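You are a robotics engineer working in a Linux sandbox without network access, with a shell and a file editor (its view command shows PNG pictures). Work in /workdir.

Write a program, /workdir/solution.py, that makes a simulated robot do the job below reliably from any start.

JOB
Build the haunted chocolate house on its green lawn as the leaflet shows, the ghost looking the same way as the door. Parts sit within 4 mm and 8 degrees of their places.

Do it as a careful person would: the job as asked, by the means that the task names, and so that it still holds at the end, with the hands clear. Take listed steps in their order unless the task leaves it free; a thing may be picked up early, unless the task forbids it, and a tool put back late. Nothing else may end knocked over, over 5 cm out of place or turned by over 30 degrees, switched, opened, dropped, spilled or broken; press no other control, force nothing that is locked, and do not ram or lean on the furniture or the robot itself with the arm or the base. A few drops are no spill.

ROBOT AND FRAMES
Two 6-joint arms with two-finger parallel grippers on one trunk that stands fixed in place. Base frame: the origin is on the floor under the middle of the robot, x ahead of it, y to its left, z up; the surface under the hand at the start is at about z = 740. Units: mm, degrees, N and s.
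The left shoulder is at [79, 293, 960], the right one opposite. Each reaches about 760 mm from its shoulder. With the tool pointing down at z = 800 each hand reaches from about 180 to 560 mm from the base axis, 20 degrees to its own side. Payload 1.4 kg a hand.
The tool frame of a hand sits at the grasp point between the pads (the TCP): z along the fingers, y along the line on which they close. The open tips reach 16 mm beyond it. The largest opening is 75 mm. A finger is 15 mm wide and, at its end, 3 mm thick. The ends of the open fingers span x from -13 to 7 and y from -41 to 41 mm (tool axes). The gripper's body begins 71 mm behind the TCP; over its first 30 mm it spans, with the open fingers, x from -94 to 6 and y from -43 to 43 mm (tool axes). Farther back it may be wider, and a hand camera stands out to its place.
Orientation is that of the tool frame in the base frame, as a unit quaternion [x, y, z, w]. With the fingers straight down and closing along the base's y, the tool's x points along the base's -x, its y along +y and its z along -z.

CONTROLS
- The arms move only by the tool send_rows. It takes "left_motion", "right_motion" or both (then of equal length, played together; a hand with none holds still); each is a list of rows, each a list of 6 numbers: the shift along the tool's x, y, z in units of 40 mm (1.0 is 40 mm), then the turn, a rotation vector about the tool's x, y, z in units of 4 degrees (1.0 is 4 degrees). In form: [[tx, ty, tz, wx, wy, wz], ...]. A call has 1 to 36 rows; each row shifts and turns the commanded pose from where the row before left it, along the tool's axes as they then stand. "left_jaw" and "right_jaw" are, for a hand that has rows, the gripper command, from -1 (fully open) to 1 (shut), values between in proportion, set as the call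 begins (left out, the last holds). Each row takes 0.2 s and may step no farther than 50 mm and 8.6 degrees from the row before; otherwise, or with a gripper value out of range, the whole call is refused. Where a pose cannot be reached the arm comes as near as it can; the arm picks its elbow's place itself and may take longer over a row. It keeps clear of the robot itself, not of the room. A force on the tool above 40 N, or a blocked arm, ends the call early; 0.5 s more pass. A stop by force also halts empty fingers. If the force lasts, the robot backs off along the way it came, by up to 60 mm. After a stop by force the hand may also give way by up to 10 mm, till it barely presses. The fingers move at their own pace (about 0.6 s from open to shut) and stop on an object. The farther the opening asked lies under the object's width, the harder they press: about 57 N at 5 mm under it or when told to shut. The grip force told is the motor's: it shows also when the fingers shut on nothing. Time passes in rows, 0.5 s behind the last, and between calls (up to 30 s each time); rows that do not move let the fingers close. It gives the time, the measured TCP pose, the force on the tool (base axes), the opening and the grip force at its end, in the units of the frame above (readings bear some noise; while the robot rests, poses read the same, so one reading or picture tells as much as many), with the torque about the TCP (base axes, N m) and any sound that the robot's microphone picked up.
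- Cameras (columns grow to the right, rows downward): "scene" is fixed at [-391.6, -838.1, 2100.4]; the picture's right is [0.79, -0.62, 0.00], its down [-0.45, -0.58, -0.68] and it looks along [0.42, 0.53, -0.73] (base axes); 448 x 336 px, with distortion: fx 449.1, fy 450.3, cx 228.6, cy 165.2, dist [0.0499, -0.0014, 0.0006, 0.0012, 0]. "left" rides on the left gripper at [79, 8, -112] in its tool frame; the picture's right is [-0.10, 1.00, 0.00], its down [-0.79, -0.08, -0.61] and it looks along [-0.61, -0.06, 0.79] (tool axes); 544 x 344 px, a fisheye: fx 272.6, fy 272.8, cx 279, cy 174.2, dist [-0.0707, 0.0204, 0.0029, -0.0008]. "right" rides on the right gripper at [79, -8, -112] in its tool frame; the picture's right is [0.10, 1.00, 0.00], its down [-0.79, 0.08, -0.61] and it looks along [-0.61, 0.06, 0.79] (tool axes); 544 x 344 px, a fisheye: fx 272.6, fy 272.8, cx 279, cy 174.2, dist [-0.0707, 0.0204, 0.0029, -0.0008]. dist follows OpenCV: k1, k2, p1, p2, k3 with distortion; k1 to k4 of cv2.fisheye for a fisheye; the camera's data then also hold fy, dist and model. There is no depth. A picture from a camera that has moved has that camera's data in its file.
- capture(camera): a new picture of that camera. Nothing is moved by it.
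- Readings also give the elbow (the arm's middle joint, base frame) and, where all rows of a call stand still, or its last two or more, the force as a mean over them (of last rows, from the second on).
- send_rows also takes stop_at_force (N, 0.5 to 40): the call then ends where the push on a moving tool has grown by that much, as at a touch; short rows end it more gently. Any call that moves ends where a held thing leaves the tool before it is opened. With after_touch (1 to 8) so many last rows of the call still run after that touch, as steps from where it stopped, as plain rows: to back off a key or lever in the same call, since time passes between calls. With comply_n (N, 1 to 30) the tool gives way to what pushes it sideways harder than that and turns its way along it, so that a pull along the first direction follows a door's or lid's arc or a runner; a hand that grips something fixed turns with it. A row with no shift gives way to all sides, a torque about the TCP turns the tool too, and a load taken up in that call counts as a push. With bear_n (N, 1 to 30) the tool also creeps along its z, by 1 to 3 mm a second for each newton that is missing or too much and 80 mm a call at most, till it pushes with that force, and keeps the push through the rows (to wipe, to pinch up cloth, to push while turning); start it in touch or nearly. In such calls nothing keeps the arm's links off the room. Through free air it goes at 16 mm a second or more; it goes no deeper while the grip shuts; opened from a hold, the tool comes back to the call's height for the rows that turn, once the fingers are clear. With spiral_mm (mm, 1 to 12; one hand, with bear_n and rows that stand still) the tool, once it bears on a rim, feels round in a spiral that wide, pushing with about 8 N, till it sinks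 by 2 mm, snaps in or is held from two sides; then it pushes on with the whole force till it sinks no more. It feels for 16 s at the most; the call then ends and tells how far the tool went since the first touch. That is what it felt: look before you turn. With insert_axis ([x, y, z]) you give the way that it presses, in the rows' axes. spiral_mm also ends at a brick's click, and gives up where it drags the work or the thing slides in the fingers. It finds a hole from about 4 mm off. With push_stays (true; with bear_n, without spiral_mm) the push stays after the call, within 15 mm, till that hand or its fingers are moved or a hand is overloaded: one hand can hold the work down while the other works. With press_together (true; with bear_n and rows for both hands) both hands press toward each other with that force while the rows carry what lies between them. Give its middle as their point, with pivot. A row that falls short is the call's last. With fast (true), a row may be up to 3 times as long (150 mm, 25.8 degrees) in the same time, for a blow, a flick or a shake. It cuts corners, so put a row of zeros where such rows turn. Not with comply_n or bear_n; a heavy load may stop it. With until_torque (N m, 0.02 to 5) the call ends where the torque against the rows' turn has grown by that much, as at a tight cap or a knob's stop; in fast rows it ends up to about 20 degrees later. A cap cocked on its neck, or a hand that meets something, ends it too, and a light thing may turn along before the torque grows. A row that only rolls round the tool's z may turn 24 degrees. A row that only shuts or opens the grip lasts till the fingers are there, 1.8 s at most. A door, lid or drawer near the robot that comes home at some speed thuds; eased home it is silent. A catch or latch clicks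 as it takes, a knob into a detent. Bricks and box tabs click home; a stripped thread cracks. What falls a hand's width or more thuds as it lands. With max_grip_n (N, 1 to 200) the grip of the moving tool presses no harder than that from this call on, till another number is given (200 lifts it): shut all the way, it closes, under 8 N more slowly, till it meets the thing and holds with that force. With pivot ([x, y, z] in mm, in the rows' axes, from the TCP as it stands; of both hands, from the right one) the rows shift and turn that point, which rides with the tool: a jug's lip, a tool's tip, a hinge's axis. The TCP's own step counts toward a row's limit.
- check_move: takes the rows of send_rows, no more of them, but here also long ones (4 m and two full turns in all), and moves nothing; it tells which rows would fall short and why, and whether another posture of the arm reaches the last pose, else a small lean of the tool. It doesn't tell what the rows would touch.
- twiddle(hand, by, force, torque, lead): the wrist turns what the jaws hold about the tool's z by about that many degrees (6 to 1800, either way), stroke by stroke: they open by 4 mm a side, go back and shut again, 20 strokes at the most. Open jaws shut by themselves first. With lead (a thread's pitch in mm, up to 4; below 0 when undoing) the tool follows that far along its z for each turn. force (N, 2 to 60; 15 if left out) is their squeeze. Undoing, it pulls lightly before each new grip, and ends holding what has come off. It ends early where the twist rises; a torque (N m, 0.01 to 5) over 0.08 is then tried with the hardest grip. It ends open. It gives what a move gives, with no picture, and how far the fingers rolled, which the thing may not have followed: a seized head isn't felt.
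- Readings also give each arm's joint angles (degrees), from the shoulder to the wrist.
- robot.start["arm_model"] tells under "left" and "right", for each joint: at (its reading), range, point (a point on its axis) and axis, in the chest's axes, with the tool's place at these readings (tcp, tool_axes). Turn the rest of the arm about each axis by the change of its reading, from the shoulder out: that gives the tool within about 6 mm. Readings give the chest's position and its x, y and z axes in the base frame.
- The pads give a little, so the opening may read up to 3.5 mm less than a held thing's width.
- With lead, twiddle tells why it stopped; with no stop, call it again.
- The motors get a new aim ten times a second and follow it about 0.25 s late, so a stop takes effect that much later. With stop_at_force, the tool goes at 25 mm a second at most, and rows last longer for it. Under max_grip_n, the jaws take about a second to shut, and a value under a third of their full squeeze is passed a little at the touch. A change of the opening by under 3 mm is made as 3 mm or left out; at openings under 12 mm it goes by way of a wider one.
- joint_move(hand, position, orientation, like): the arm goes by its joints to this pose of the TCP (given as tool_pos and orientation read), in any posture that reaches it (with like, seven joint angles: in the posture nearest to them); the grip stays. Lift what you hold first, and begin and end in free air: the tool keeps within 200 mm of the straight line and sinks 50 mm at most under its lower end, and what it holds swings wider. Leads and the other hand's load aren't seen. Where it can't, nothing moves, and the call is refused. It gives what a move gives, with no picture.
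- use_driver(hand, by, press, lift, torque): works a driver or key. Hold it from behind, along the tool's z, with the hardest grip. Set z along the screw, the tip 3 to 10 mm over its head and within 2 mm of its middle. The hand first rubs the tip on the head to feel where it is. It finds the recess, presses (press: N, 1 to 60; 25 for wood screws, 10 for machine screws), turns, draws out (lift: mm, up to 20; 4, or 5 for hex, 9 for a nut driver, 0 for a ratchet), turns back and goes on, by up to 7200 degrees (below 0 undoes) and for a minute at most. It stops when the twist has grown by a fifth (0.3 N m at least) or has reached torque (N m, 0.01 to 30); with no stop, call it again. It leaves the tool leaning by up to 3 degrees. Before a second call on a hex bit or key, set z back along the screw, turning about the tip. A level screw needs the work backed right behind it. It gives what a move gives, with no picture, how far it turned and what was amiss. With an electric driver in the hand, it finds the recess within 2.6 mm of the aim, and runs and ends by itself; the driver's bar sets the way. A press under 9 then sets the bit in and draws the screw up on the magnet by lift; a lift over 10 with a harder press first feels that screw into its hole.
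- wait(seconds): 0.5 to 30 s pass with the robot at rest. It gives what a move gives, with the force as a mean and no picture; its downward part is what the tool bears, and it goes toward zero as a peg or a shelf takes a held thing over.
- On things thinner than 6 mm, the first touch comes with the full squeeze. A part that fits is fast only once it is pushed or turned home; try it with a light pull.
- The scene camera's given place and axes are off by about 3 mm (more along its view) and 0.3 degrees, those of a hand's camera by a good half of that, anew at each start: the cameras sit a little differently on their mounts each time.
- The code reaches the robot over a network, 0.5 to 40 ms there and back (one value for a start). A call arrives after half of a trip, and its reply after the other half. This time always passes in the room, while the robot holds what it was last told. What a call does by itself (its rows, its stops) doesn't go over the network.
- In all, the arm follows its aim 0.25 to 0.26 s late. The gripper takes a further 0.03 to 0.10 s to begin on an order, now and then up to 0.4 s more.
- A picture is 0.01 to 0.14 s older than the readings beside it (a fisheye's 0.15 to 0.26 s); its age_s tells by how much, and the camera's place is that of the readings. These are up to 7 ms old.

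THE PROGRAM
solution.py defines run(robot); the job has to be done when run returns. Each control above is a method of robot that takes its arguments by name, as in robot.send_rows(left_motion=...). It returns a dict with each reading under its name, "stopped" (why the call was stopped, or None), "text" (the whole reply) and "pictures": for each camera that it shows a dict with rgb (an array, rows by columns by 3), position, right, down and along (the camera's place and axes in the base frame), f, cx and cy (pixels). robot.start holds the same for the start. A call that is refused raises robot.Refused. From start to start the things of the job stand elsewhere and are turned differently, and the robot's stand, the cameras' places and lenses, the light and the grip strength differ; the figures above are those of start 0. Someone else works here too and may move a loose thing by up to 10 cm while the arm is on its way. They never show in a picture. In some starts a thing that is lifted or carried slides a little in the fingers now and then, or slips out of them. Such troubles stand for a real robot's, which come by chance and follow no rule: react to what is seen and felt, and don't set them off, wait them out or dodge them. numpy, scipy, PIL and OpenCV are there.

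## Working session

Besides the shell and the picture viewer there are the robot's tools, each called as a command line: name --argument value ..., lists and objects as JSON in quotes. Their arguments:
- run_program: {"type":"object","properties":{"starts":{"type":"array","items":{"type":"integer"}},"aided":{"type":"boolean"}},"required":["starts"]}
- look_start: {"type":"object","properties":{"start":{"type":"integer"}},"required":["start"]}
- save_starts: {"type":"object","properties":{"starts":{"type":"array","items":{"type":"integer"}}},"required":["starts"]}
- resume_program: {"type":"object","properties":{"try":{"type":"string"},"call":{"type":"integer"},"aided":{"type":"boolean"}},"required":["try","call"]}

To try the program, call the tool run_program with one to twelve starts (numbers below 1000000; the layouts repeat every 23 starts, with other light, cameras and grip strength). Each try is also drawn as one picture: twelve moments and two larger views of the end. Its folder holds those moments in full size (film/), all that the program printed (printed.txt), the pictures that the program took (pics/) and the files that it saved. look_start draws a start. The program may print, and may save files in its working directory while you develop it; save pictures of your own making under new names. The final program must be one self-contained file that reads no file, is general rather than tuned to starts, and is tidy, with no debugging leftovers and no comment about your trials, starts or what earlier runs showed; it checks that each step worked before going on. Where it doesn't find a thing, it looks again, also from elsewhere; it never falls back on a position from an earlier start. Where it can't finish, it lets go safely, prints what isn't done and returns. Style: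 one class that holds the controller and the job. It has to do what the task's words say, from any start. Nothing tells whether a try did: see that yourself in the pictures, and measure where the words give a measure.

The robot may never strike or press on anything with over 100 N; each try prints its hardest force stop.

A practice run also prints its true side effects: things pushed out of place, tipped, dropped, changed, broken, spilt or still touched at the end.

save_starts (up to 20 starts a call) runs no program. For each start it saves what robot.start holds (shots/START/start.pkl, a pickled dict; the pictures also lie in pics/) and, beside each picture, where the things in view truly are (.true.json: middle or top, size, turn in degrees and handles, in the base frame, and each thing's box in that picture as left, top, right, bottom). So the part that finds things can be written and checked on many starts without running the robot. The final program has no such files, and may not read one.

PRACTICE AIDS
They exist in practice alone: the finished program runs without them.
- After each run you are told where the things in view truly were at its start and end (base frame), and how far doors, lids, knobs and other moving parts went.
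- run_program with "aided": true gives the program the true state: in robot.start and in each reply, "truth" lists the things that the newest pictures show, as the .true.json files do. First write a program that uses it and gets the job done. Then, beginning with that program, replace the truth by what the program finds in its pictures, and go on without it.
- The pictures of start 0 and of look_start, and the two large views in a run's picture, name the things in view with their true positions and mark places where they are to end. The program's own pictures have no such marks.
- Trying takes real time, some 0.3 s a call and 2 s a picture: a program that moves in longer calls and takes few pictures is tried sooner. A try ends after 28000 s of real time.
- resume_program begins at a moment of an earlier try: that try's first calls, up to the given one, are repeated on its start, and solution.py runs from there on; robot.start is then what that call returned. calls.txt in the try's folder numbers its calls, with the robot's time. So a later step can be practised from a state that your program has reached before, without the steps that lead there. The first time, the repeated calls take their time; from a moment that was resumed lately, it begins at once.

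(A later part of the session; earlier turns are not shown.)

```bash
cd /workdir && cat lk.py; cat tt.py; ./ev.sh 024_start29 024_start31 024_start25 024_start27
```

```text
# offline replay of one look: python3 lk.py RUN N [x0 y0 x1 y1 scale]
import pickle,sys,json,glob
src=''.join(open(f'src/{f}.py').read() for f in ('p1','p2','p3','p4','dev'))
open('/tmp/sol_lk.py','w').write(src); exec(compile(src,'/tmp/sol_lk.py','exec'))
from PIL import Image
def pics(run): return sorted(glob.glob(f'runs/{run}/pics/*.png'),key=lambda f:int(os.path.basename(f).split('_')[0]))
def picture(run,n):
    log=pickle.load(open(f'runs/{run}/calls.pkl','rb'))
    caps=[c for c in log if c[1]=='capture']
    k=[c[0] for c in caps].index(n); cam=caps[k][2]['camera']
    files=pics(run)
    files=files[len(files)-len(caps):]
    d=json.load(open(files[k][:-4]+'.json')); d['rgb']=np.array(Image.open(files[k]).convert('RGB'))
    last=[c for c in log if c[0]<n and c[1]!='capture']
    return cam,d,(last[-1][3] if last else None),caps[k][3]
class R:
    Refused=ValueError
    def __init__(s,run,n):
        s.cam,s.pic,s.last,s.cap=picture(run,n)
        s.start=pickle.load(open('shots/19/start.pkl','rb'))
    def capture(s,camera): return dict(s.cap,pictures={camera:s.pic})
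def load(run,n):
    r=R(run,n);b=Dev(Proxy(r));b.resume(f'runs/{run}/ck{n:03d}_look.pkl');b.robot.n=n-1;b.reply=r.last or b.reply;b.checkpoint=lambda t:None
    return b,b.arms[r.cam]
if __name__=='__main__':
    run,n=sys.argv[1],int(sys.argv[2]);b,arm=load(run,n)
    os.chdir('/tmp');view=b.look(arm)
    a=[int(v) for v in sys.argv[3:]] or [0,0,544,344,2]
    k=a[4];im=draw(view,k)[a[1]*k:a[3]*k,a[0]*k:a[2]*k]
    if len(sys.argv)>3:
        view.fits=[];im=np.hstack([im,draw(view,k)[a[1]*k:a[3]*k,a[0]*k:a[2]*k]])
    cv2.imwrite('/tmp/lk.png',im)
# truth of the held thing in the lawn frame against the estimate
import sys
from lk import *
run,n0,n1=sys.argv[1],int(sys.argv[2]),int(sys.argv[3])
log=pickle.load(open(f'runs/{run}/calls.pkl','rb'));cks=sorted((int(os.path.basename(f)[2:].split('_')[0]),f) for f in glob.glob(f'runs/{run}/ck*_look.pkl'))
for (n,f),(n2,f2) in zip(cks,cks[1:]):
    if n0<=n<=n1 and n2==n+1:
        b=Dev.__new__(Dev);b.robot=Record(n=0);b.resume(f2);arm=[a for a in b.arms.values() if a.held]
        if not arm: continue
        th=arm[0].held;T=[c for c in log if c[0]==n2][0][3]['truth'];c=apply(b.place(th),th.shape.middle)[0]
        L=[t for t in T if 'lawn' in t['name']][0];P=shift(*L['centre'][:2],TABLE)@turn(Z,L['yaw'])
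        t=min((t for t in T if th.kind in t['name']),key=lambda t:length(np.array(t['centre'])-c),default=None)
        if t: print(n,'true',apply(np.linalg.inv(P),np.array(t['centre'],float))[0],'tilt',t['tilt'],t['foot_top_z'],'est',apply(np.linalg.inv(b.lawn.pose),c)[0],'lawn',L['centre'],L['yaw'],L['tilt'],as_step(b.lawn.pose))
== 024_start29
[26 37] DRAG lawn [503.1 166.7 -112.4] -> [423.1 166.7 -172.4] 7
      7 the ghost is not where it was
[600 791] STOP left [0.0, 0.5, -0.1] [49.2, 41.7, 0.0, 83.7, 31.0, 113.6, 41.7] stopped in row 8 (left hand): the held thing left the tool; the comman
the arm was stopped
the ghost slipped out
the ghost is not where it was
[637 855] STOP left [2.1, -0.9, 0.1] [47.8, 29.8, 0.0, 75.8, 51.3, 122.3, 64.1] stopped in row 4 (left hand): the held thing left the tool; the comman
the arm was stopped
the ghost slipped out
Not done: ghost
== 024_start31
[118 155] DRAG block [480.3 474.1 -74.9] -> [400.3 454.1 -64.9] 5
[224 287] DRAG block [402.9 452.8 -65. ] -> [482.9 472.8 -75. ] 5
[330 426] STOP left [0.9, -0.6, -0.5] [53.7, 38.0, 0.0, 100.3, 12.1, 100.4, 20.8] stopped in row 7 (left hand): the held thing left the tool; the comm
the arm was stopped
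the spire slipped out
      4 the pumpkin is not where it was
[611 806] STOP right [0.9, -0.3, -0.9] [38.9, 22.9, 0.0, 108.3, 45.6, 89.6, -33.9] stopped in row 16 (right hand): the held thing left the tool; the c
the arm was stopped
the ghost slipped out
[615 811] seek ghost 0.23 False 0.1s
[618 813] seek ghost 0.22 False 0.2s
[621 819] seek ghost 0.29 False 0.3s
[624 824] seek ghost 0.30 False 0.3s
[627 828] seek ghost 0.30 False 0.2s
[630 832] seek ghost 0.30 False 0.2s
[633 836] seek ghost 0.23 False 0.2s
[636 840] seek ghost 0.14 False 0.2s
[640 849] seek ghost 0.24 False 0.2s
[643 853] seek ghost 0.21 False 0.3s
[646 857] seek ghost 0.31 False 0.2s
[650 865] seek ghost 0.28 False 0.2s
[653 869] seek ghost 0.17 False 0.3s
[656 873] seek ghost 0.26 False 0.3s
[659 877] seek ghost 0.26 False 0.2s
[662 881] seek ghost 0.27 False 0.2s
[666 892] seek ghost 0.18 False 0.2s
[669 896] seek ghost 0.13 False 0.2s
[672 900] seek ghost 0.11 False 0.1s
the ghost is not to be seen
[676 908] seek ghost 0.18 False 0.1s
[679 912] seek ghost 0.25 False 0.1s
[682 916] seek ghost 0.20 False 0.2s
[685 919] seek ghost 0.21 False 0.2s
[688 923] seek ghost 0.12 False 0.2s
[692 933] seek ghost 0.21 False 0.2s
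[695 937] seek ghost 0.21 False 0.2s
[698 941] seek ghost 0.30 False 0.3s
[702 949] seek ghost 0.24 False 0.2s
[705 953] seek ghost 0.19 False 0.2s
[708 957] seek ghost 0.26 False 0.2s
[711 961] seek ghost 0.30 False 0.2s
[714 965] seek ghost 0.28 False 0.2s
[718 975] seek ghost 0.11 False 0.2s
[721 980] seek ghost 0.10 False 0.2s
[724 984] seek ghost 0.11 False 0.2s
the ghost is not to be seen
[728 992] seek ghost 0.09 False 0.1s
[731 996] seek ghost 0.25 False 0.1s
[734 1000] seek ghost 0.24 False 0.3s
[737 1003] seek ghost 0.16 False 0.2s
[740 1007] seek ghost 0.11 False 0.2s
[744 1017] seek ghost 0.21 False 0.3s
[747 1021] seek ghost 0.26 False 0.2s
[750 1025] seek ghost 0.31 False 0.3s
[754 1033] seek ghost 0.21 False 0.2s
[757 1037] seek ghost 0.27 False 0.3s
[760 1041] seek ghost 0.25 False 0.3s
[763 1045] seek ghost 0.25 False 0.3s
[766 1049] seek ghost 0.26 False 0.3s
[770 1060] seek ghost 0.14 False 0.2s
[773 1064] seek ghost 0.24 False 0.3s
[776 1068] seek ghost 0.24 False 0.2s
the ghost is not to be seen
[780 1076] seek ghost 0.16 False 0.1s
[783 1080] seek ghost 0.32 False 0.2s
[786 1084] seek ghost 0.23 False 0.2s
[789 1088] seek ghost 0.17 False 0.2s
[792 1092] seek ghost 0.30 False 0.2s
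[796 1102] seek ghost 0.30 False 0.2s
[799 1106] seek ghost 0.30 False 0.2s
[802 1110] seek ghost 0.19 False 0.2s
[806 1118] seek ghost 0.30 False 0.2s
[809 1122] seek ghost 0.16 False 0.2s
[812 1126] seek ghost 0.30 False 0.2s
[815 1130] seek ghost 0.30 False 0.2s
[818 1133] seek ghost 0.32 False 0.2s
[822 1144] seek ghost 0.11 False 0.2s
[825 1149] seek ghost 0.11 False 0.2s
[828 1153] seek ghost 0.11 False 0.2s
the ghost is not to be seen
[832 1161] seek ghost 0.40 False 0.1s
[835 1164] seek ghost 0.20 False 0.1s
[838 1168] seek ghost 0.29 False 0.2s
[841 1172] seek ghost 0.29 False 0.2s
[844 1176] seek ghost 0.25 False 0.2s
[848 1186] seek ghost 0.30 False 0.2s
[851 1190] seek ghost 0.25 False 0.2s
[854 1194] seek ghost 0.30 False 0.2s
[858 1202] seek ghost 0.30 False 0.3s
[861 1206] seek ghost 0.15 False 0.2s
[864 1210] seek ghost 0.26 False 0.2s
[867 1214] seek ghost 0.26 False 0.2s
[870 1217] seek ghost 0.32 False 0.2s
[874 1228] seek ghost 0.18 False 0.2s
[877 1233] seek ghost 0.11 False 0.3s
[880 1237] seek ghost 0.17 False 0.2s
the ghost is not to be seen
[884 1245] seek ghost 0.16 False 0.1s
[887 1248] seek ghost 0.32 False 0.1s
[890 1252] seek ghost 0.21 False 0.2s
[893 1256] seek ghost 0.17 False 0.2s
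[896 1260] seek ghost 0.11 False 0.2s
[900 1270] seek ghost 0.21 False 0.2s
[903 1274] seek ghost 0.18 False 0.3s
[906 1278] seek ghost 0.29 False 0.2s
[910 1286] seek ghost 0.29 False 0.2s
[913 1290] seek ghost 0.29 False 0.2s
[916 1294] seek ghost 0.29 False 0.2s
[919 1298] seek ghost 0.26 False 0.2s
[922 1301] seek ghost 0.29 False 0.2s
[926 1312] seek ghost 0.19 False 0.3s
[929 1317] seek ghost 0.16 False 0.2s
[932 1321] seek ghost 0.17 False 0.2s
the ghost is not to be seen
[936 1329] seek ghost 0.25 False 0.1s
[939 1332] seek ghost 0.32 False 0.2s
[942 1337] seek ghost 0.23 False 0.2s
[945 1340] seek ghost 0.23 False 0.2s
[948 1344] seek ghost 0.17 False 0.2s
[952 1354] seek ghost 0.29 False 0.2s
[955 1358] seek ghost 0.24 False 0.2s
[958 1362] seek ghost 0.30 False 0.2s
[962 1370] seek ghost 0.28 False 0.3s
[965 1374] seek ghost 0.22 False 0.2s
[968 1378] seek ghost 0.27 False 0.2s
[971 1382] seek ghost 0.30 False 0.2s
[974 1386] seek ghost 0.38 False 0.2s
[978 1396] seek ghost 0.19 False 0.2s
[981 1401] seek ghost 0.11 False 0.2s
[984 1405] seek ghost 0.14 False 0.1s
the ghost is not to be seen
[988 1413] seek ghost 0.25 False 0.1s
[991 1417] seek ghost 0.32 False 0.1s
[994 1421] seek ghost 0.26 False 0.2s
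[997 1424] seek ghost 0.22 False 0.2s
[1000 1428] seek ghost 0.17 False 0.2s
[1004 1438] seek ghost 0.33 False 0.2s
[1007 1442] seek ghost 0.27 False 0.2s
[1010 1446] seek ghost 0.27 False 0.2s
[1014 1454] seek ghost 0.26 False 0.2s
[1017 1458] seek ghost 0.22 False 0.2s
[1020 1462] seek ghost 0.34 False 0.2s
[1023 1466] seek ghost 0.29 False 0.2s
[1026 1469] seek ghost 0.30 False 0.2s
[1030 1480] seek ghost 0.12 False 0.2s
[1033 1485] seek ghost 0.11 False 0.2s
[1036 1489] seek ghost 0.08 False 0.1s
the ghost is not to be seen
[1040 1497] seek ghost 0.03 False 0.1s
[1043 1500] seek ghost 0.26 False 0.1s
[1046 1504] seek ghost 0.26 False 0.2s
[1049 1508] seek ghost 0.24 False 0.2s
[1052 1512] seek ghost 0.16 False 0.2s
[1056 1522] seek ghost 0.29 False 0.2s
[1059 1526] seek ghost 0.34 False 0.2s
[1062 1530] seek ghost 0.30 False 0.2s
[1066 1538] seek ghost 0.28 False 0.2s
[1069 1542] seek ghost 0.22 False 0.2s
[1072 1546] seek ghost 0.30 False 0.2s
[1075 1550] seek ghost 0.30 False 0.2s
[1078 1553] seek ghost 0.31 False 0.2s
[1082 1564] seek ghost 0.20 False 0.2s
[1085 1569] seek ghost 0.11 False 0.2s
[1088 1573] seek ghost 0.11 False 0.2s
the ghost is not to be seen
[1092 1581] seek ghost 0.10 False 0.1s
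[1095 1584] seek ghost 0.23 False 0.2s
[1098 1589] seek ghost 0.25 False 0.2s
[1101 1592] seek ghost 0.18 False 0.2s
[1104 1596] seek ghost 0.13 False 0.2s
[1108 1606] seek ghost 0.30 False 0.2s
[1111 1610] seek ghost 0.26 False 0.2s
[1114 1614] seek ghost 0.26 False 0.2s
[1118 1622] seek ghost 0.25 False 0.2s
[1121 1626] seek ghost 0.21 False 0.2s
[1124 1630] seek ghost 0.28 False 0.2s
[1127 1634] seek ghost 0.28 False 0.2s
[1130 1637] seek ghost 0.35 False 0.2s
[1134 1648] seek ghost 0.13 False 0.2s
[1137 1653] seek ghost 0.13 False 0.2s
[1140 1656] seek ghost 0.09 False 0.1s
the ghost is not to be seen
Not done: ghost
== 024_start25
a pose is out of reach
[245 323] STOP left [-8.2, 7.3, -2.5] [40.8, 69.3, 0.0, 28.4, 71.7, 103.5, -109.0] stopped in row 2 (left hand): the force on the tool passed its limi
the arm was stopped
      2 the tombstone did not go in
      2 the ghost is not where it was
the fingers are not at the ghost
      2 the ghost is not where it was
the fingers are not at the ghost
the ghost is not where it was
the fingers are not at the ghost
the ghost is not where it was
      2 the fingers are not at the ghost
the ghost is not where it was
Not done: ghost
== 024_start27
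[26 37] DRAG lawn [412.8 129.9 87.2] -> [372.8 129.9 147.2] 7
the lawn is not where it was
[36 58] DRAG lawn [478.8 71.7 86.9] -> [398.8 151.7 166.9] 9
the ghost is not where it was
[695 908] CHECK
```

```bash
cd /workdir && sed -i 's/|seek .\*\\]\$|False|/|PLACED.*False|final.*False|DRAGGED False|/' ev.sh && cat ev.sh && grep -n -B9 'ghost is not where' runs/024_start29/log.txt | head -48 | cut -c1-170; echo ======; grep -n -B9 'pumpkin is not where' runs/024_start31/log.txt | head -30 | cut -c1-170
```

```text
#!/bin/bash
# troubles only
for r in "$@"; do echo "== $r"; grep -E 'Trouble|STOP|DRAG|PLACED.*False|final.*False|DRAGGED False|NO WATCH|Traceback|Error|CHECK|Not done' runs/$r/log.txt | grep -v 'DRAGGED True' | sed -E 's/ +/ /g; s/\[ /[/g; s/\.[0-9]\]/]/; s/Trouble: //' | uniq -c | sed -E 's/^ +1 //' | cut -c1-150; done
584-[498 643.5] PLACED pumpkin [-0.2  0.  -0.8  0.5 -0.   0.2] True
585-[498 643.5]    truth chocolate pumpkin [ 28.7 -55.8  29. ] 26.0 [746.0, 792.0]
586-[498 643.5] TAKE ghost left lean -40 [ 0.  0. 33.] w 31 gap 55.0 cost 8.1
587-[499 649.6]   play l 15 gap 55.1 lag [-0.3  0.1  1.5] [ 0.1 -0.  -0.4] F [-0.2, 0.6, 0.2] 
588-[501 650.6]   look l lawn:46/113 moon:52/40 roof:62/61 ghos:80/61 2.8s
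589-[502 652.2]   play l 4 gap 55.1 lag [-0.   0.   1.3] [ 0.2  0.3 -0.2] F [0.8, -1.0, 0.3] 
590-[504 653.2]   look l !lawn:41/123 moon:56/41 roof:59/59 ghos:82/66 2.3s
591-[505 655.7]   play l 8 gap 55.1 lag [-0.3 -0.1  0.7] [ 0.2 -0.3  0.2] F [-0.4, -0.5, 1.0] 
592-[507 656.7]   look l !lawn:11/141 moon:28/46 roof:56/50 !ghos:34/80 2.6s
593:Trouble: the ghost is not where it was
--
595-[509 661.8]   play l 12 gap 75.1 lag [-1.2 -2.   1.8] [-0.  -0.4 -0.2] F [-0.8, -0.1, 0.3] 
596-[511 662.9]   look l lawn:94/124 tomb:92/13 tomb:83/6 side:72/18 door:100/3 roof:81/69 towe:40/15 spir:88/25 ghos:56/25 pump:85/27 3.0s
597-[511 662.9] TAKE ghost left lean -40 [ 0.  0. 33.] w 31 gap 55.0 cost 8.1
598-[512 668.2]   play l 12 gap 56.1 lag [-0.3 -1.6  1.3] [0.3 0.2 0.1] F [-0.9, 0.1, 0.3] 
599-[514 669.2]   look l lawn:46/114 moon:61/41 roof:63/59 ghos:79/62 2.3s
600-[515 670.8]   play l 4 gap 56.1 lag [-0.   0.3  0.2] [0.4 0.4 0.2] F [-0.3, 0.3, 1.2] 
601-[517 671.8]   look l !lawn:40/125 moon:56/41 roof:64/61 ghos:78/65 2.8s
602-[518 674.2]   play l 8 gap 56.1 lag [-0.5 -0.8  0.5] [-0.1  0.1  0.1] F [-0.1, 0.4, 0.4] 
603-[520 675.2]   look l !lawn:23/141 moon:17/47 roof:56/50 !ghos:33/81 2.5s
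604:Trouble: the ghost is not where it was
--
606-[522 680.4]   play l 12 gap 75.1 lag [ 1.3 -1.3 -0.4] [-0.2 -0.3 -0.1] F [-0.2, -0.1, 0.7] 
607-[524 681.4]   look l lawn:95/122 tomb:100/13 tomb:100/6 side:60/20 door:100/3 roof:81/62 towe:40/15 spir:87/23 ghos:73/26 pump:78/27 2.2s
608-[524 681.4] TAKE ghost left lean -40 [ 0.  0. 33.] w 31 gap 55.0 cost 8.1
609-[525 686.9]   play l 12 gap 55.1 lag [-0.9 -0.7  0.9] [ 0.1 -0.1  0. ] F [-0.5, -1.7, 1.5] 
610-[527 687.9]   look l !lawn:39/112 moon:56/41 roof:56/59 ghos:78/63 2.9s
611-[528 689.5]   play l 4 gap 55.1 lag [-0.6  0.4  0.2] [0.2 0.1 0.1] F [-0.4, -0.2, -0.1] 
612-[530 690.5]   look l !lawn:41/124 moon:56/43 roof:61/61 ghos:78/65 2.8s
613-[531 693.0]   play l 8 gap 55.1 lag [0.7 0.7 0.4] [0.2 0.1 0. ] F [0.3, -0.6, 0.1] 
614-[533 694.0]   look l !lawn:20/141 moon:17/47 roof:54/50 !ghos:40/82 2.7s
615:Trouble: the ghost is not where it was
--
617-[535 699.2]   play l 12 gap 75.1 lag [0.8 1.1 1.5] [-0.1 -0.2 -0.2] F [-1.4, 0.7, -0.1] 
618-[537 700.2]   look l lawn:95/122 tomb:95/19 tomb:71/7 side:70/20 door:100/3 roof:80/65 towe:43/14 spir:91/23 ghos:70/27 pump:71/28 2.8s
619-[537 700.2] TAKE ghost left lean -40 [ 0.  0. 33.] w 31 gap 55.0 cost 8.1
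620-[538 705.6]   play l 12 gap 55.1 lag [-0.7  1.8  0.8] [ 0.2  0.2 -0.2] F [0.2, -0.7, 0.1] 
621-[540 706.6]   look l lawn:51/114 moon:61/41 roof:65/62 ghos:83/63 2.4s
622-[541 708.2]   play l 4 gap 55.1 lag [0.1 0.7 0.3] [ 0.1  0.3 -0.1] F [0.1, 0.3, -0.6] 
623-[543 709.2]   look l !lawn:42/125 moon:54/41 roof:64/61 ghos:77/65 2.8s
624-[544 711.6]   play l 8 gap 55.1 lag [-0.4 -0.2 -0.8] [ 0.  -0.2  0. ] F [-0.8, 0.3, 0.0] 
625-[546 712.7]   look l !lawn:40/141 moon:25/48 roof:53/51 !ghos:31/80 2.6s
626:Trouble: the ghost is not where it was
--
628-[548 717.8]   play l 12 gap 75.1 lag [-0.1 -3.   1.5] [-0.2 -0.3 -0.1] F [0.3, 0.0, 0.6] 
629-[550 718.9]   look l lawn:95/121 tomb:100/13 tomb:100/6 side:67/21 door:100/3 roof:81/69 towe:33/15 spir:96/25 ghos:75/24 pump:71/28 2.2s
630-[550 718.9] TAKE ghost left lean -40 [ 0.  0. 33.] w 31 gap 55.0 cost 8.1
631-[551 724.2]   play l 12 gap 55.1 lag [-1.1 -0.3  3. ] [ 0.2 -0.2  0.1] F [0.0, 0.4, 0.4] 
======
562-[494 648.5]    truth tombstone [-54.7 -58.9  28. ] -180.0 [746.0, 790.0]
563-[494 648.5]    truth tombstone [-95.8 -59.   28. ] -180.0 [746.0, 790.0]
564-[494 648.5] TAKE pumpkin right lean -48 [ 0.  0. 31.] w 39.5 gap 63.5 cost 10.8
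565-[495 652.9]   play r 12 gap 64.0 lag [-1.   0.5 -1.9] [0.3 0.3 0.2] F [-0.6, -0.8, 0.4] 
566-[497 653.9]   look r lawn:94/89 tomb:75/12 tomb:83/12 door:69/48 roof:100/57 towe:58/19 pump:56/54 2.1s
567-[498 655.6]   play r 5 gap 64.0 lag [ 0.4 -0.   1.4] [ 0.  -0.1  0.3] F [-0.4, -0.2, 0.4] 
568-[500 656.7]   look r lawn:87/84 tomb:92/13 tomb:92/12 door:83/47 roof:100/53 towe:85/13 pump:60/67 2.8s
569-[501 658.9]   play r 7 gap 64.0 lag [ 0.6 -0.5  0.7] [-0.  -0.1  0.3] F [-0.5, -1.2, -0.1] 
570-[503 659.9]   look r lawn:98/81 tomb:67/12 tomb:100/13 door:65/48 roof:96/27 towe:75/4 !pump:39/72 2.1s
571:Trouble: the pumpkin is not where it was
--
573-[505 664.8]   play r 11 gap 75.1 lag [-0.7 -0.3  2.5] [-0.1 -0.3 -0.5] F [-0.1, 0.3, -0.3] 
574-[507 665.8]   look r lawn:92/154 tomb:100/9 tomb:67/6 door:62/45 roof:94/65 towe:79/19 spir:94/17 pump:97/33 2.3s
575-[507 665.8] TAKE pumpkin right lean -48 [ 0.  0. 31.] w 39.5 gap 63.5 cost 10.8
576-[508 669.9]   play r 11 gap 64.0 lag [-0.3 -0.7 -1.2] [-0.2  0.3 -0.1] F [1.0, -0.3, -0.2] 
577-[510 670.9]   look r lawn:99/86 tomb:92/12 tomb:83/12 door:80/46 roof:98/59 towe:71/17 pump:65/55 2.1s
578-[511 672.7]   play r 5 gap 64.0 lag [0.1 0.7 1.2] [ 0.1 -0.2  0. ] F [-1.0, -0.6, 1.2] 
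579-[513 673.7]   look r lawn:88/84 tomb:92/13 tomb:92/12 door:77/47 roof:98/52 towe:77/13 pump:59/68 2.3s
580-[514 675.9]   play r 7 gap 64.0 lag [-0.9  0.5  1.5] [ 0.2 -0.2  0.1] F [0.6, -0.1, 1.4] 
581-[516 676.9]   look r lawn:98/81 tomb:92/12 tomb:100/13 door:73/48 roof:96/26 towe:100/4 !pump:38/73 2.4s
582:Trouble: the pumpkin is not where it was
--
584-[518 681.9]   play r 11 gap 75.1 lag [ 0.5 -0.1  0.8] [-0.3 -0.2 -0.2] F [0.9, -0.2, 0.1] 
585-[520 682.9]   look r lawn:89/92 tomb:90/10 tomb:75/8 door:74/42 roof:94/49 pump:94/34 2.4s
586-[520 682.9] TAKE pumpkin right lean -48 [ 0.  0. 31.] w 39.5 gap 63.5 cost 10.8
587-[521 687.0]   play r 11 gap 64.0 lag [ 0.6 -0.1 -1.8] [0.1 0.4 0.1] F [0.3, 0.0, -0.4] 
588-[523 688.0]   look r lawn:86/87 tomb:83/12 tomb:83/12 door:81/47 roof:98/60 towe:71/17 pump:57/56 2.7s
589-[524 689.7]   play r 5 gap 64.0 lag [-0.5 -0.4  0. ] [ 0.3  0.1 -0.1] F [0.3, 1.1, 0.3] 
590-[526 690.8]   look r lawn:94/85 tomb:92/13 tomb:100/12 door:73/45 roof:98/52 towe:82/11 pump:60/65 3.0s
591-[527 693.0]   play r 7 gap 64.0 lag [-0.2 -1.9  0.8] [ 0.1 -0.1 -0. ] F [0.0, 0.4, 0.5] 
```

```bash
cd /workdir && python3 -c "
import cv2,numpy as np
a=cv2.imread('runs/024_start29/ov507.jpg');b=cv2.imread('runs/024_start31/ov503.jpg')
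cv2.imwrite('/tmp/m.png',np.vstack([a,b]))"
```

```text
(no output)
```

View /tmp/m.png

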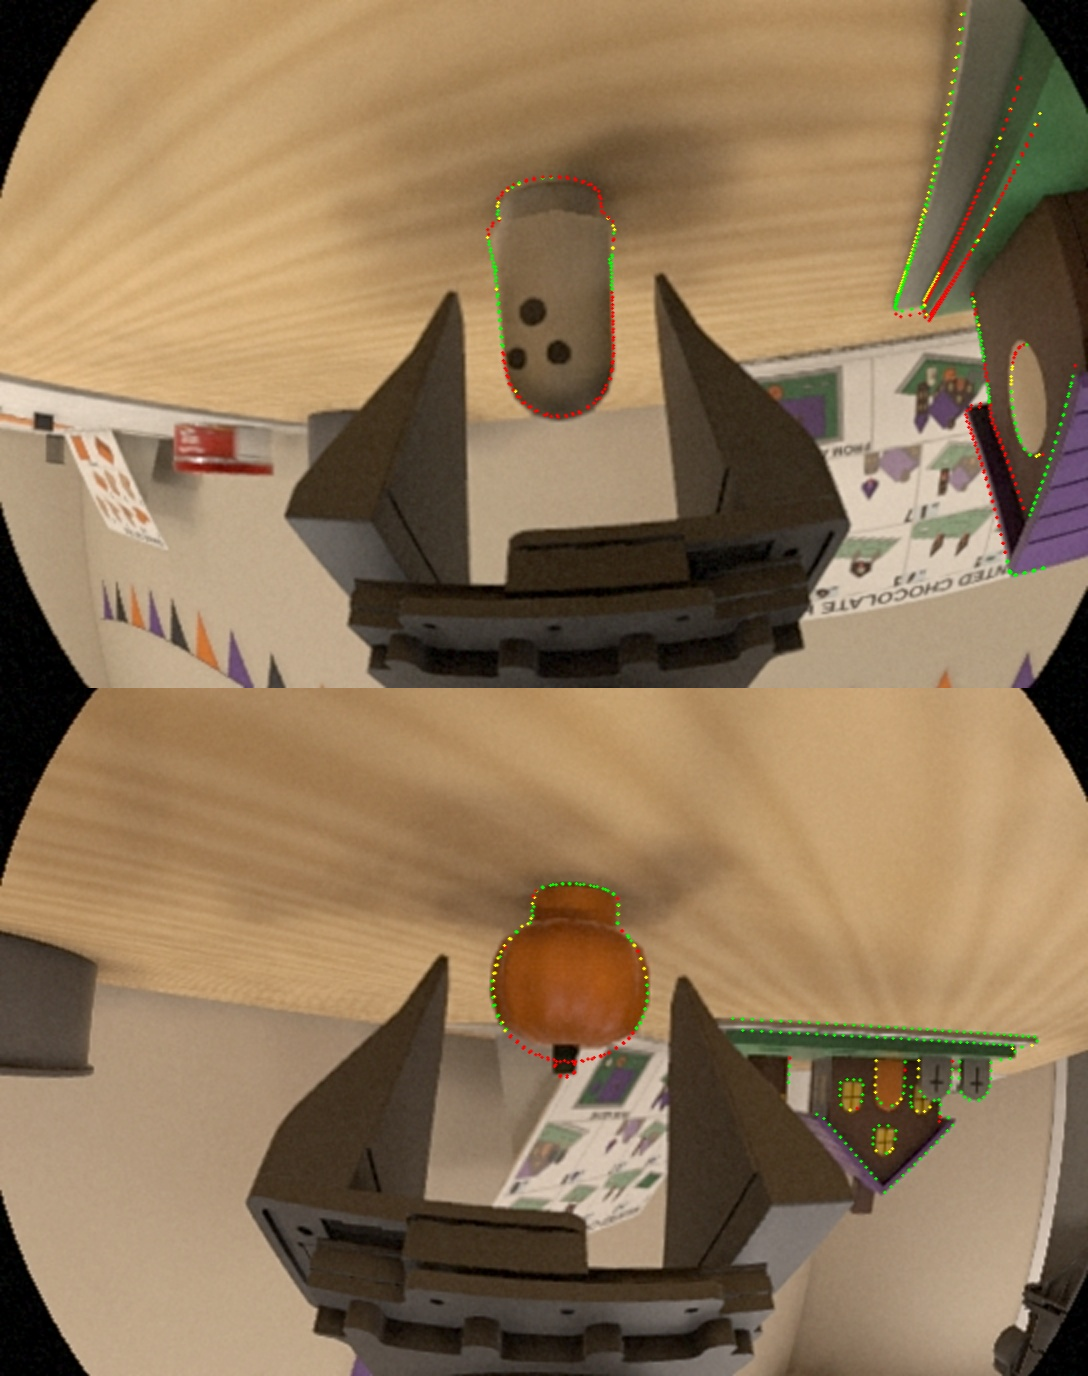

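```bash
cd /workdir && export OMP_NUM_THREADS=1 OPENBLAS_NUM_THREADS=1; cat > a.py <<'E'
from lk import *
import glob
# rectified side views of the pumpkin, mm grid
ims=[]
for run,n,kind in (('024_start31',503,'pumpkin'),('024_start31',516,'pumpkin'),('024_start29',507,'ghost')):
    b,arm=load(run,n); view=b.make_view(arm,b.robot.r.pic); th=[t for t in b.things if t.kind==kind][0]
    b.try_fit(view,b.lawn,0.45);print(b.fit(view,[th]))
    P=between(b.place(arm.camera),b.place(th)); eye=np.linalg.inv(P)[:3,3]; print('eye',eye)
    u=unit(np.cross([0,0,1],eye)); k=10
    X_,Z_=np.meshgrid(np.arange(-25,25,1/k),np.arange(62,-4,-1/k))
    pts=X_[...,None]*u+Z_[...,None]*[0,0,1.]
    im=sample(view.rgb,to_pixels(view.lens,apply(P,pts)))
    if kind=='ghost':
        sh=shades(im)-view.table
        for z in (5,15,25,35,50,55): print(z,*[np.round(sh[int((62-z)*k),int((x+25)*k)]*100) for x in (-21,-10,0,10,21)])
    im=(255*(im[:,:,::-1]/255)**.6).astype(np.uint8).copy()
    for z in range(0,61,5): cv2.line(im,(0,(62-z)*k),(500,(62-z)*k),(255,255,255) if z%10 else (255,0,0),1)
    for x in range(-20,21,5): cv2.line(im,((x+25)*k,0),((x+25)*k,660),(255,255,255) if x%10 else (255,0,0),1)
    ims.append(im)
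cv2.imwrite('/tmp/m.png',np.hstack(ims))
E
python3 a.py
```

```text
0.3888888888888889
eye [ -88.8 -102.7   46.7]
0.3835616438356164
eye [ -91.1 -102.    47.2]
0.3375
eye [-126.7   42.9   69.7]
5 [-62.  -0.  -2.] [-63.  -4.  11.] [-63.  -2.   2.] [-56.  -2.   8.] [-44.   4.  -2.]
15 [-35.   3.  -1.] [-65.  -3.   7.] [-62.  -2.   4.] [-59.   0.   5.] [-33.   6.  -3.]
25 [-12.   1.   3.] [-69.  -5.   4.] [-52.  -2.   8.] [-64.   0.   4.] [-23.   3.  -5.]
35 [ 2. -1. -1.] [-86.   0.  -0.] [-63.   0.   4.] [-65.   2.   5.] [ 3. -0.  1.]
50 [ 3. -2.  2.] [-136.   -7.    2.] [-77.  -4.   9.] [-108.    2.   -4.] [-1. -2.  0.]
55 [-5. -1.  2.] [-22.  -2.   8.] [-130.   -3.    7.] [-8. -5.  7.] [-8. -1. -0.]
```

View /tmp/m.png

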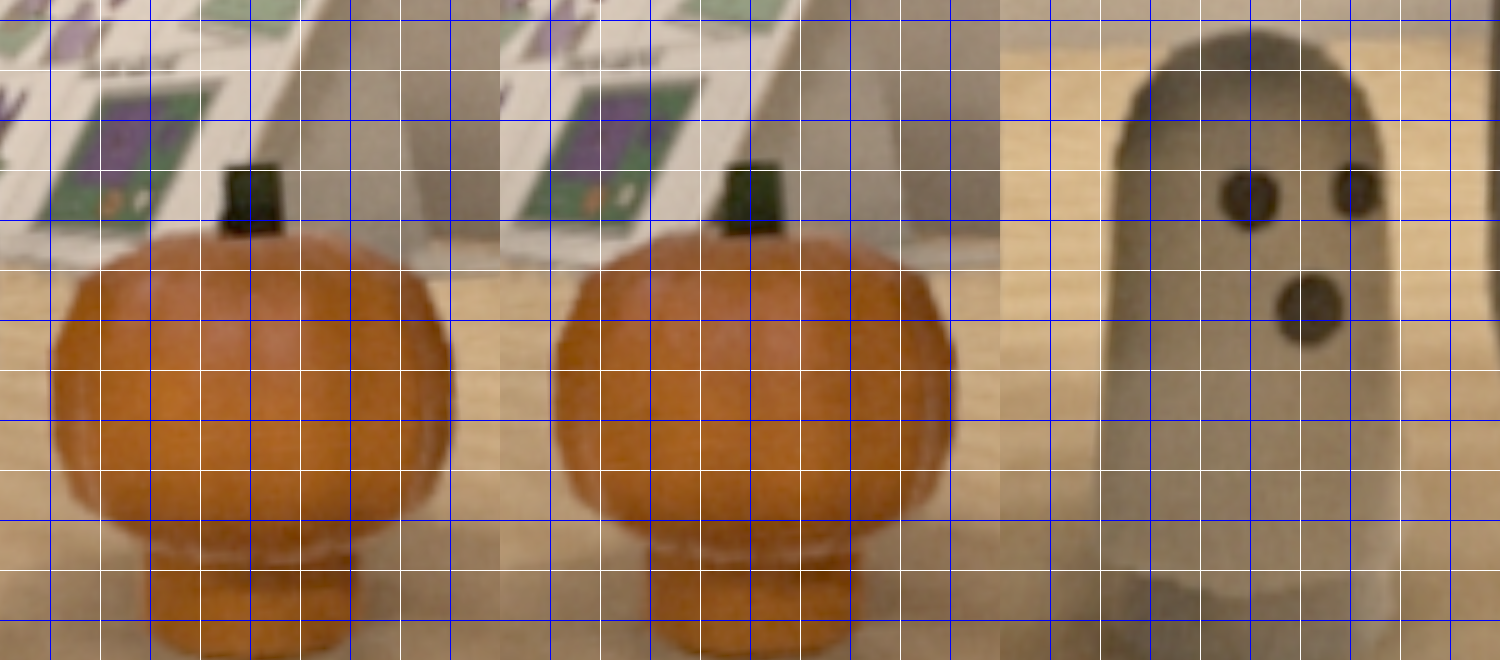

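```bash
cd /workdir && export OMP_NUM_THREADS=1 OPENBLAS_NUM_THREADS=1; cp -r src old/src_c9 && cat > sup.py <<'E'
# support of one kind over saved close looks: python3 sup.py KIND4 PREFIX [step]
from lk import *
import re,io,contextlib
kind=sys.argv[1];out=[]
for run in sorted(glob.glob('runs/'+sys.argv[2]+'*')):
    for n,s,c in re.findall(r'\[(\d+) \S+\s+look .*?'+kind+r':(\d+)/(\d+)',open(run+'/log.txt').read()):
        if int(c)>=int(os.environ.get('MIN',45)): out.append((run[5:],int(n),int(s),int(c)))
out=out[::int(sys.argv[3])];res=[];os.makedirs('/tmp/ov',exist_ok=True)
for run,n,s,c in out:
    b,arm=load(run,n);b.resting=True
    view=Builder.look(b,arm);th=max((t for t in b.things if t.kind[:4]==kind),key=lambda t:t.shown)
    res.append((s,100*th.support))
    if th.support<float(os.environ.get('LOW',.6)): _print(run,n,s,'->','%.0f/%d'%(100*th.support,th.shown));cv2.imwrite(f'/tmp/ov/{kind}_{run[-2:]}_{n}.jpg',draw(view))
res=np.array(res);_print(len(res),'mean',res.mean(0),'p10',np.percentile(res,10,axis=0))
E
python3 - <<'E'
from ed import F
F('p1').sub("""    'pumpkin': model((lathe([(13.8, 10), (16.7, 14), (18.7, 19)] + arc(19.5, 25, range(0, 81, 20), 17.5)), 'orange'),
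                     peg(11, 'orange'), (lathe([(2.3, 39), (2.3, 46)], sides=8), 'green')),""",
"""    'pumpkin': model((lathe([(12.5, 10), (17.4, 14), (19.6, 20), (19.6, 26), (16.6, 33.8), (9.5, 38.5)]), 'orange'),
                     peg(10.8, 'orange'), (lathe([(2.9, 38), (2.7, 45.6)], sides=8), 'moss')),""")
F('p1').sub("LAWN_TINT = np.array([0, -0.22, -0.03], np.float32)","# What the lawn's green light, or the hand's shadow, may add to a shade.\nTINTS = np.array([(0, 0, 0), (0, -0.22, -0.03), (0, -0.44, -0.06), (-0.55, 0, 0)], np.float32)")
F('p1').sub("likeness(side - share * LAWN_TINT, colour[:, None]) for share in (0, 1, 2)]","likeness(side - tint, colour[:, None]) for tint in TINTS]")
E
(python3 sup.py pump 024 3 & python3 sup.py ghos 024 5; wait) 2>&1 | tail -40
```

```text
Traceback (most recent call last):
  File "/workdir/sup.py", line 13, in <module>
    if th.support<float(os.environ.get('LOW',.6)): _print(run,n,s,'->','%.0f/%d'%(100*th.support,th.shown));cv2.imwrite(f'/tmp/ov/{kind}_{run[-2:]}_{n}.jpg',draw(view))
                                                   ^^^^^^
NameError: name '_print' is not defined. Did you mean: 'print'?
Traceback (most recent call last):
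  File "/workdir/sup.py", line 13, in <module>
    if th.support<float(os.environ.get('LOW',.6)): _print(run,n,s,'->','%.0f/%d'%(100*th.support,th.shown));cv2.imwrite(f'/tmp/ov/{kind}_{run[-2:]}_{n}.jpg',draw(view))
                                                   ^^^^^^
NameError: name '_print' is not defined. Did you mean: 'print'?
```

```bash
cd /workdir && export OMP_NUM_THREADS=1 OPENBLAS_NUM_THREADS=1; sed -i 's/_print/print/g' sup.py; (python3 sup.py pump 024 3 >/tmp/o1 & python3 sup.py ghos 024 5 >/tmp/o2; wait) 2>&1 | tail; tail -14 /tmp/o1 /tmp/o2 2>/dev/null || (tail -n 14 /tmp/o1; tail -n 14 /tmp/o2)
```

```text
024_start23 598 0 -> 0/46
024_start23 647 34 -> 51/49
024_start23 659 30 -> 46/50
024_start23 763 55 -> 49/57
024_start23 775 58 -> 55/53
024_start23 817 60 -> 54/63
024_start23 829 55 -> 57/67
024_start24 510 15 -> 55/53
024_start27 678 53 -> 55/60
024_start27 690 47 -> 54/61
024_start31 566 18 -> 44/57
55 mean [67.3 74.9] p10 [46.4 54. ]
024_start25 744 45 -> 48/52
024_start29 520 33 -> 43/79
024_start29 585 36 -> 53/78
024_start31 615 0 -> 0/46
024_start32 533 50 -> 50/68
024_start33 535 50 -> 50/48
024_start33 557 54 -> 52/48
024_start33 578 56 -> 56/48
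024_start33 598 50 -> 50/48
23 mean [68.1 70.6] p10 [37.8 48.5]
```

```bash
cd /workdir && ls /tmp/ov | tr '\n' ' '; python3 -c "
import cv2,numpy as np
fs=['pump_23_647','pump_31_566','pump_27_678','pump_23_763','ghos_25_744','ghos_29_520','ghos_32_533','ghos_33_535']
ims=[cv2.imread('/tmp/ov/%s.jpg'%f)[100:560,370:750] for f in fs]
cv2.imwrite('/tmp/m.png',np.vstack([np.hstack(ims[:4]),np.hstack(ims[4:])]))"
```

```text
ghos_25_744.jpg ghos_29_520.jpg ghos_29_585.jpg ghos_31_615.jpg ghos_32_533.jpg ghos_33_535.jpg ghos_33_557.jpg ghos_33_578.jpg ghos_33_598.jpg pump_23_598.jpg pump_23_647.jpg pump_23_659.jpg pump_23_763.jpg pump_23_775.jpg pump_23_817.jpg pump_23_829.jpg pump_24_510.jpg pump_27_678.jpg pump_27_690.jpg pump_31_566.jpg 
```

View /tmp/m.png

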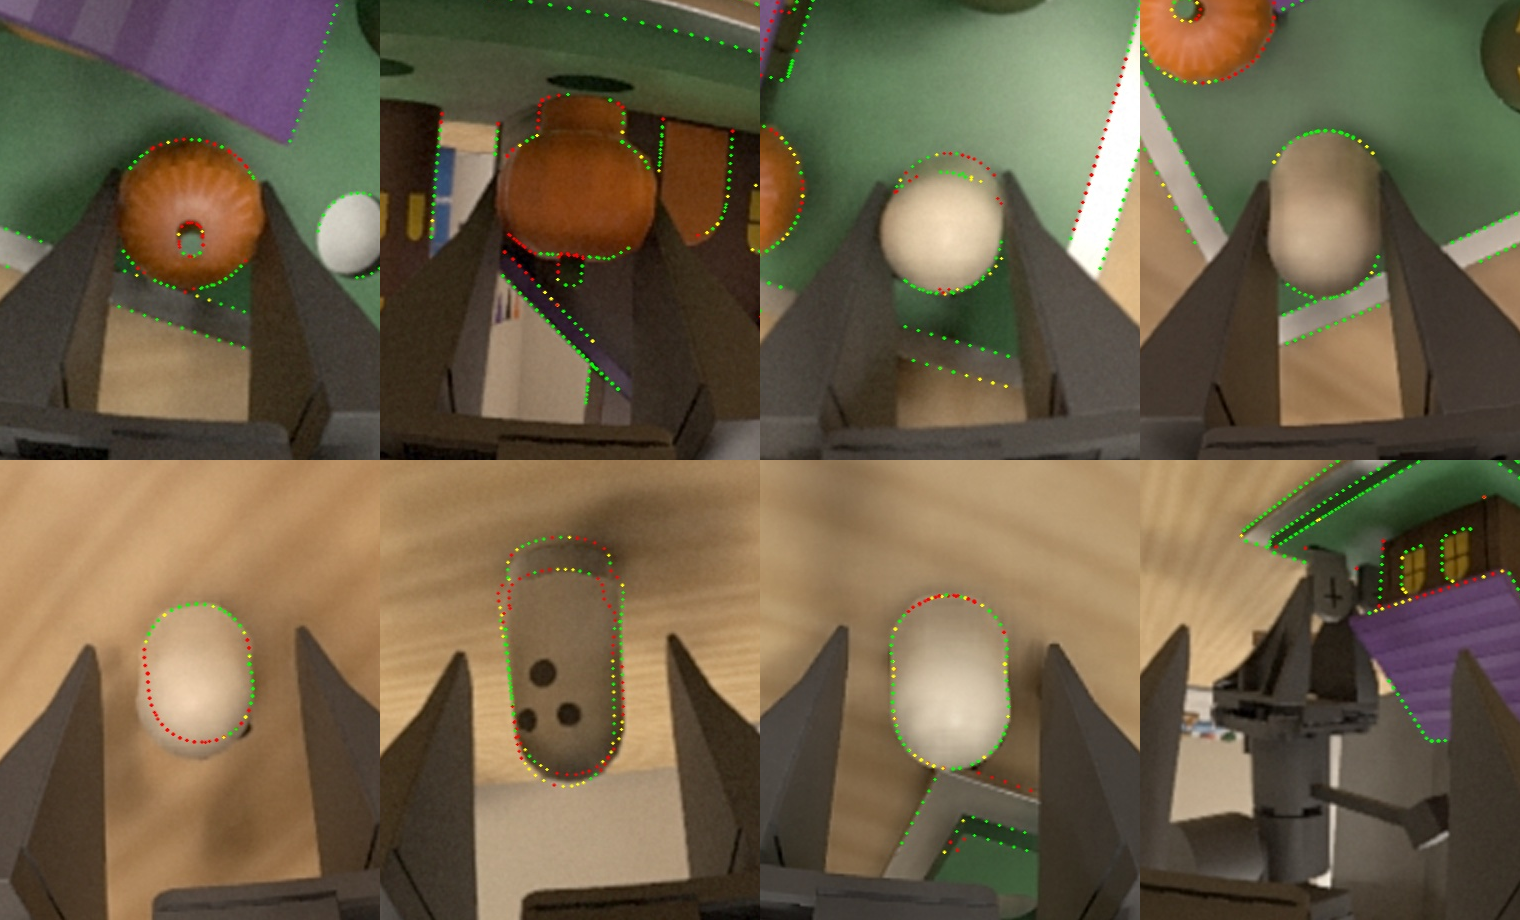

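```bash
cd /workdir && export OMP_NUM_THREADS=1 OPENBLAS_NUM_THREADS=1; cat > a.py <<'E'
from lk import *
ims=[];od=[]
for run,n in (('024_start25',744),('024_start29',520),('024_start32',533),('024_start33',557)):
    b,arm=load(run,n); view=b.make_view(arm,b.robot.r.pic); th=[t for t in b.things if t.kind=='ghost'][0]
    m=b.remember();P0=between(b.place(arm.camera),b.place(th))[:3,3]
    s1=b.fit(view,[th]);P1=between(b.place(arm.camera),b.place(th))[:3,3];b.restore(m);view.fits=[]
    al=b.align;b.align=lambda v,l:(np.zeros(len(b.covariance)),0)
    s2=b.fit(view,[th]);P2=between(b.place(arm.camera),b.place(th))[:3,3]
    print(run,n,'%.2f %.2f'%(s1,s2),P1-P0,P2-P0)
    ims.append(draw(view)[100:560,370:750])
    sh=shades(cv2.GaussianBlur(view.rgb,(0,0),.8))-view.table
    o=np.dstack([128+600*sh[...,2],255*view.odds[COLOUR['cream']],128+900*sh[...,1]]).clip(0,255).astype(np.uint8)
    od.append(cv2.resize(o,None,fx=2,fy=2)[100:560,370:750])
cv2.imwrite('/tmp/m.png',np.vstack([np.hstack(ims),np.hstack(od)]))
E
python3 a.py
```

```text
024_start25 744 0.83 0.83 [-0.7  0.8 -0.1] [-0.7  0.8 -0.1]
024_start29 520 0.43 0.70 [-0.6 -2.1  0.4] [-0.5  0.1  0.3]
024_start32 533 0.62 0.62 [-0.1  0.3 -0.5] [-0.1  0.3 -0.5]
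024_start33 557 0.54 0.54 [0.2 0.3 0. ] [0.2 0.3 0. ]
```

View /tmp/m.png

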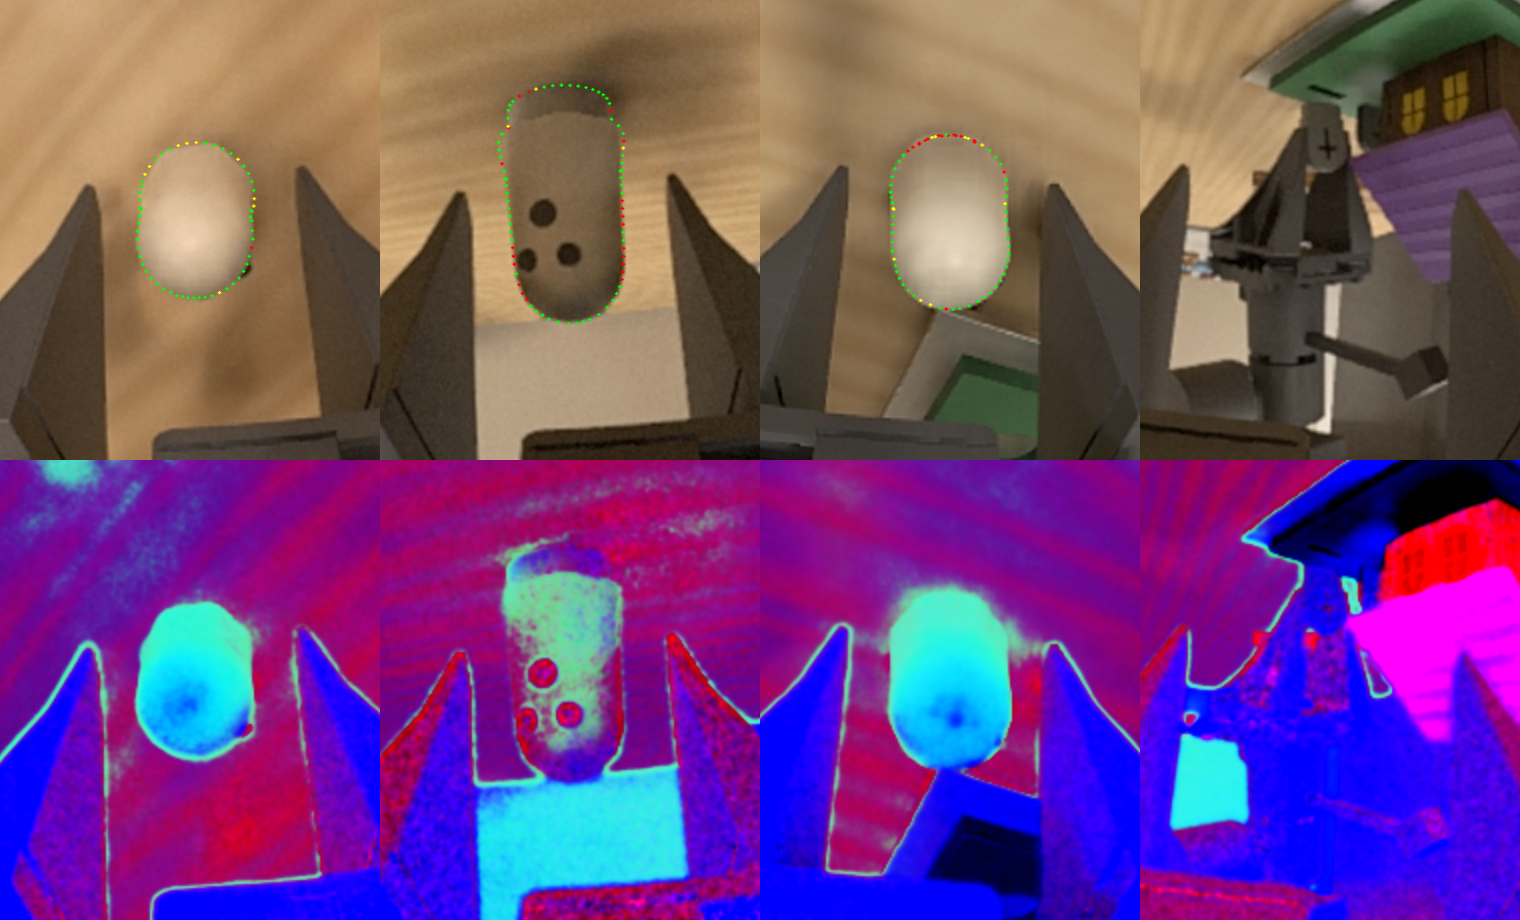

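```bash
cd /workdir && grep -B3 -A1 '^\[744' runs/024_start25/log.txt | cut -c1-150; python3 -c "
import cv2,numpy as np
fs=['ghos_25_744','ghos_33_557']
cv2.imwrite('/tmp/m.png',np.vstack([cv2.imread('/tmp/ov/%s.jpg'%f) for f in fs]))"
```

```text
[739 921.2]   play l 4 gap 54.9 lag [ 0.8 -0.5  0.4] [-0.  -0.1  0.1] F [-0.3, 1.2, 0.8] 
[741 922.3]   look l lawn:57/180 tomb:96/28 tomb:100/11 door:40/10 ghos:93/42 pump:60/15 2.9s
[742 924.5]   play l 7 gap 54.9 lag [0.2 0.2 0.5] [-0.  0.  0.] F [-1.3, 1.3, -0.2] 
[744 925.5]   look l lawn:100/137 tomb:31/13 tomb:0/3 ghos:45/51 2.5s
Trouble: the fingers are not at the ghost
[744 925.5] TAKE ghost left lean 16 [ 0.  0. 33.] w 31 gap 55.0 cost 9.8
[745 929.4]   play l 7 gap 54.9 lag [ 0.6 -0.5 -0.8] [ 0.  -0.1 -0. ] F [1.2, -1.4, -0.3] 
```

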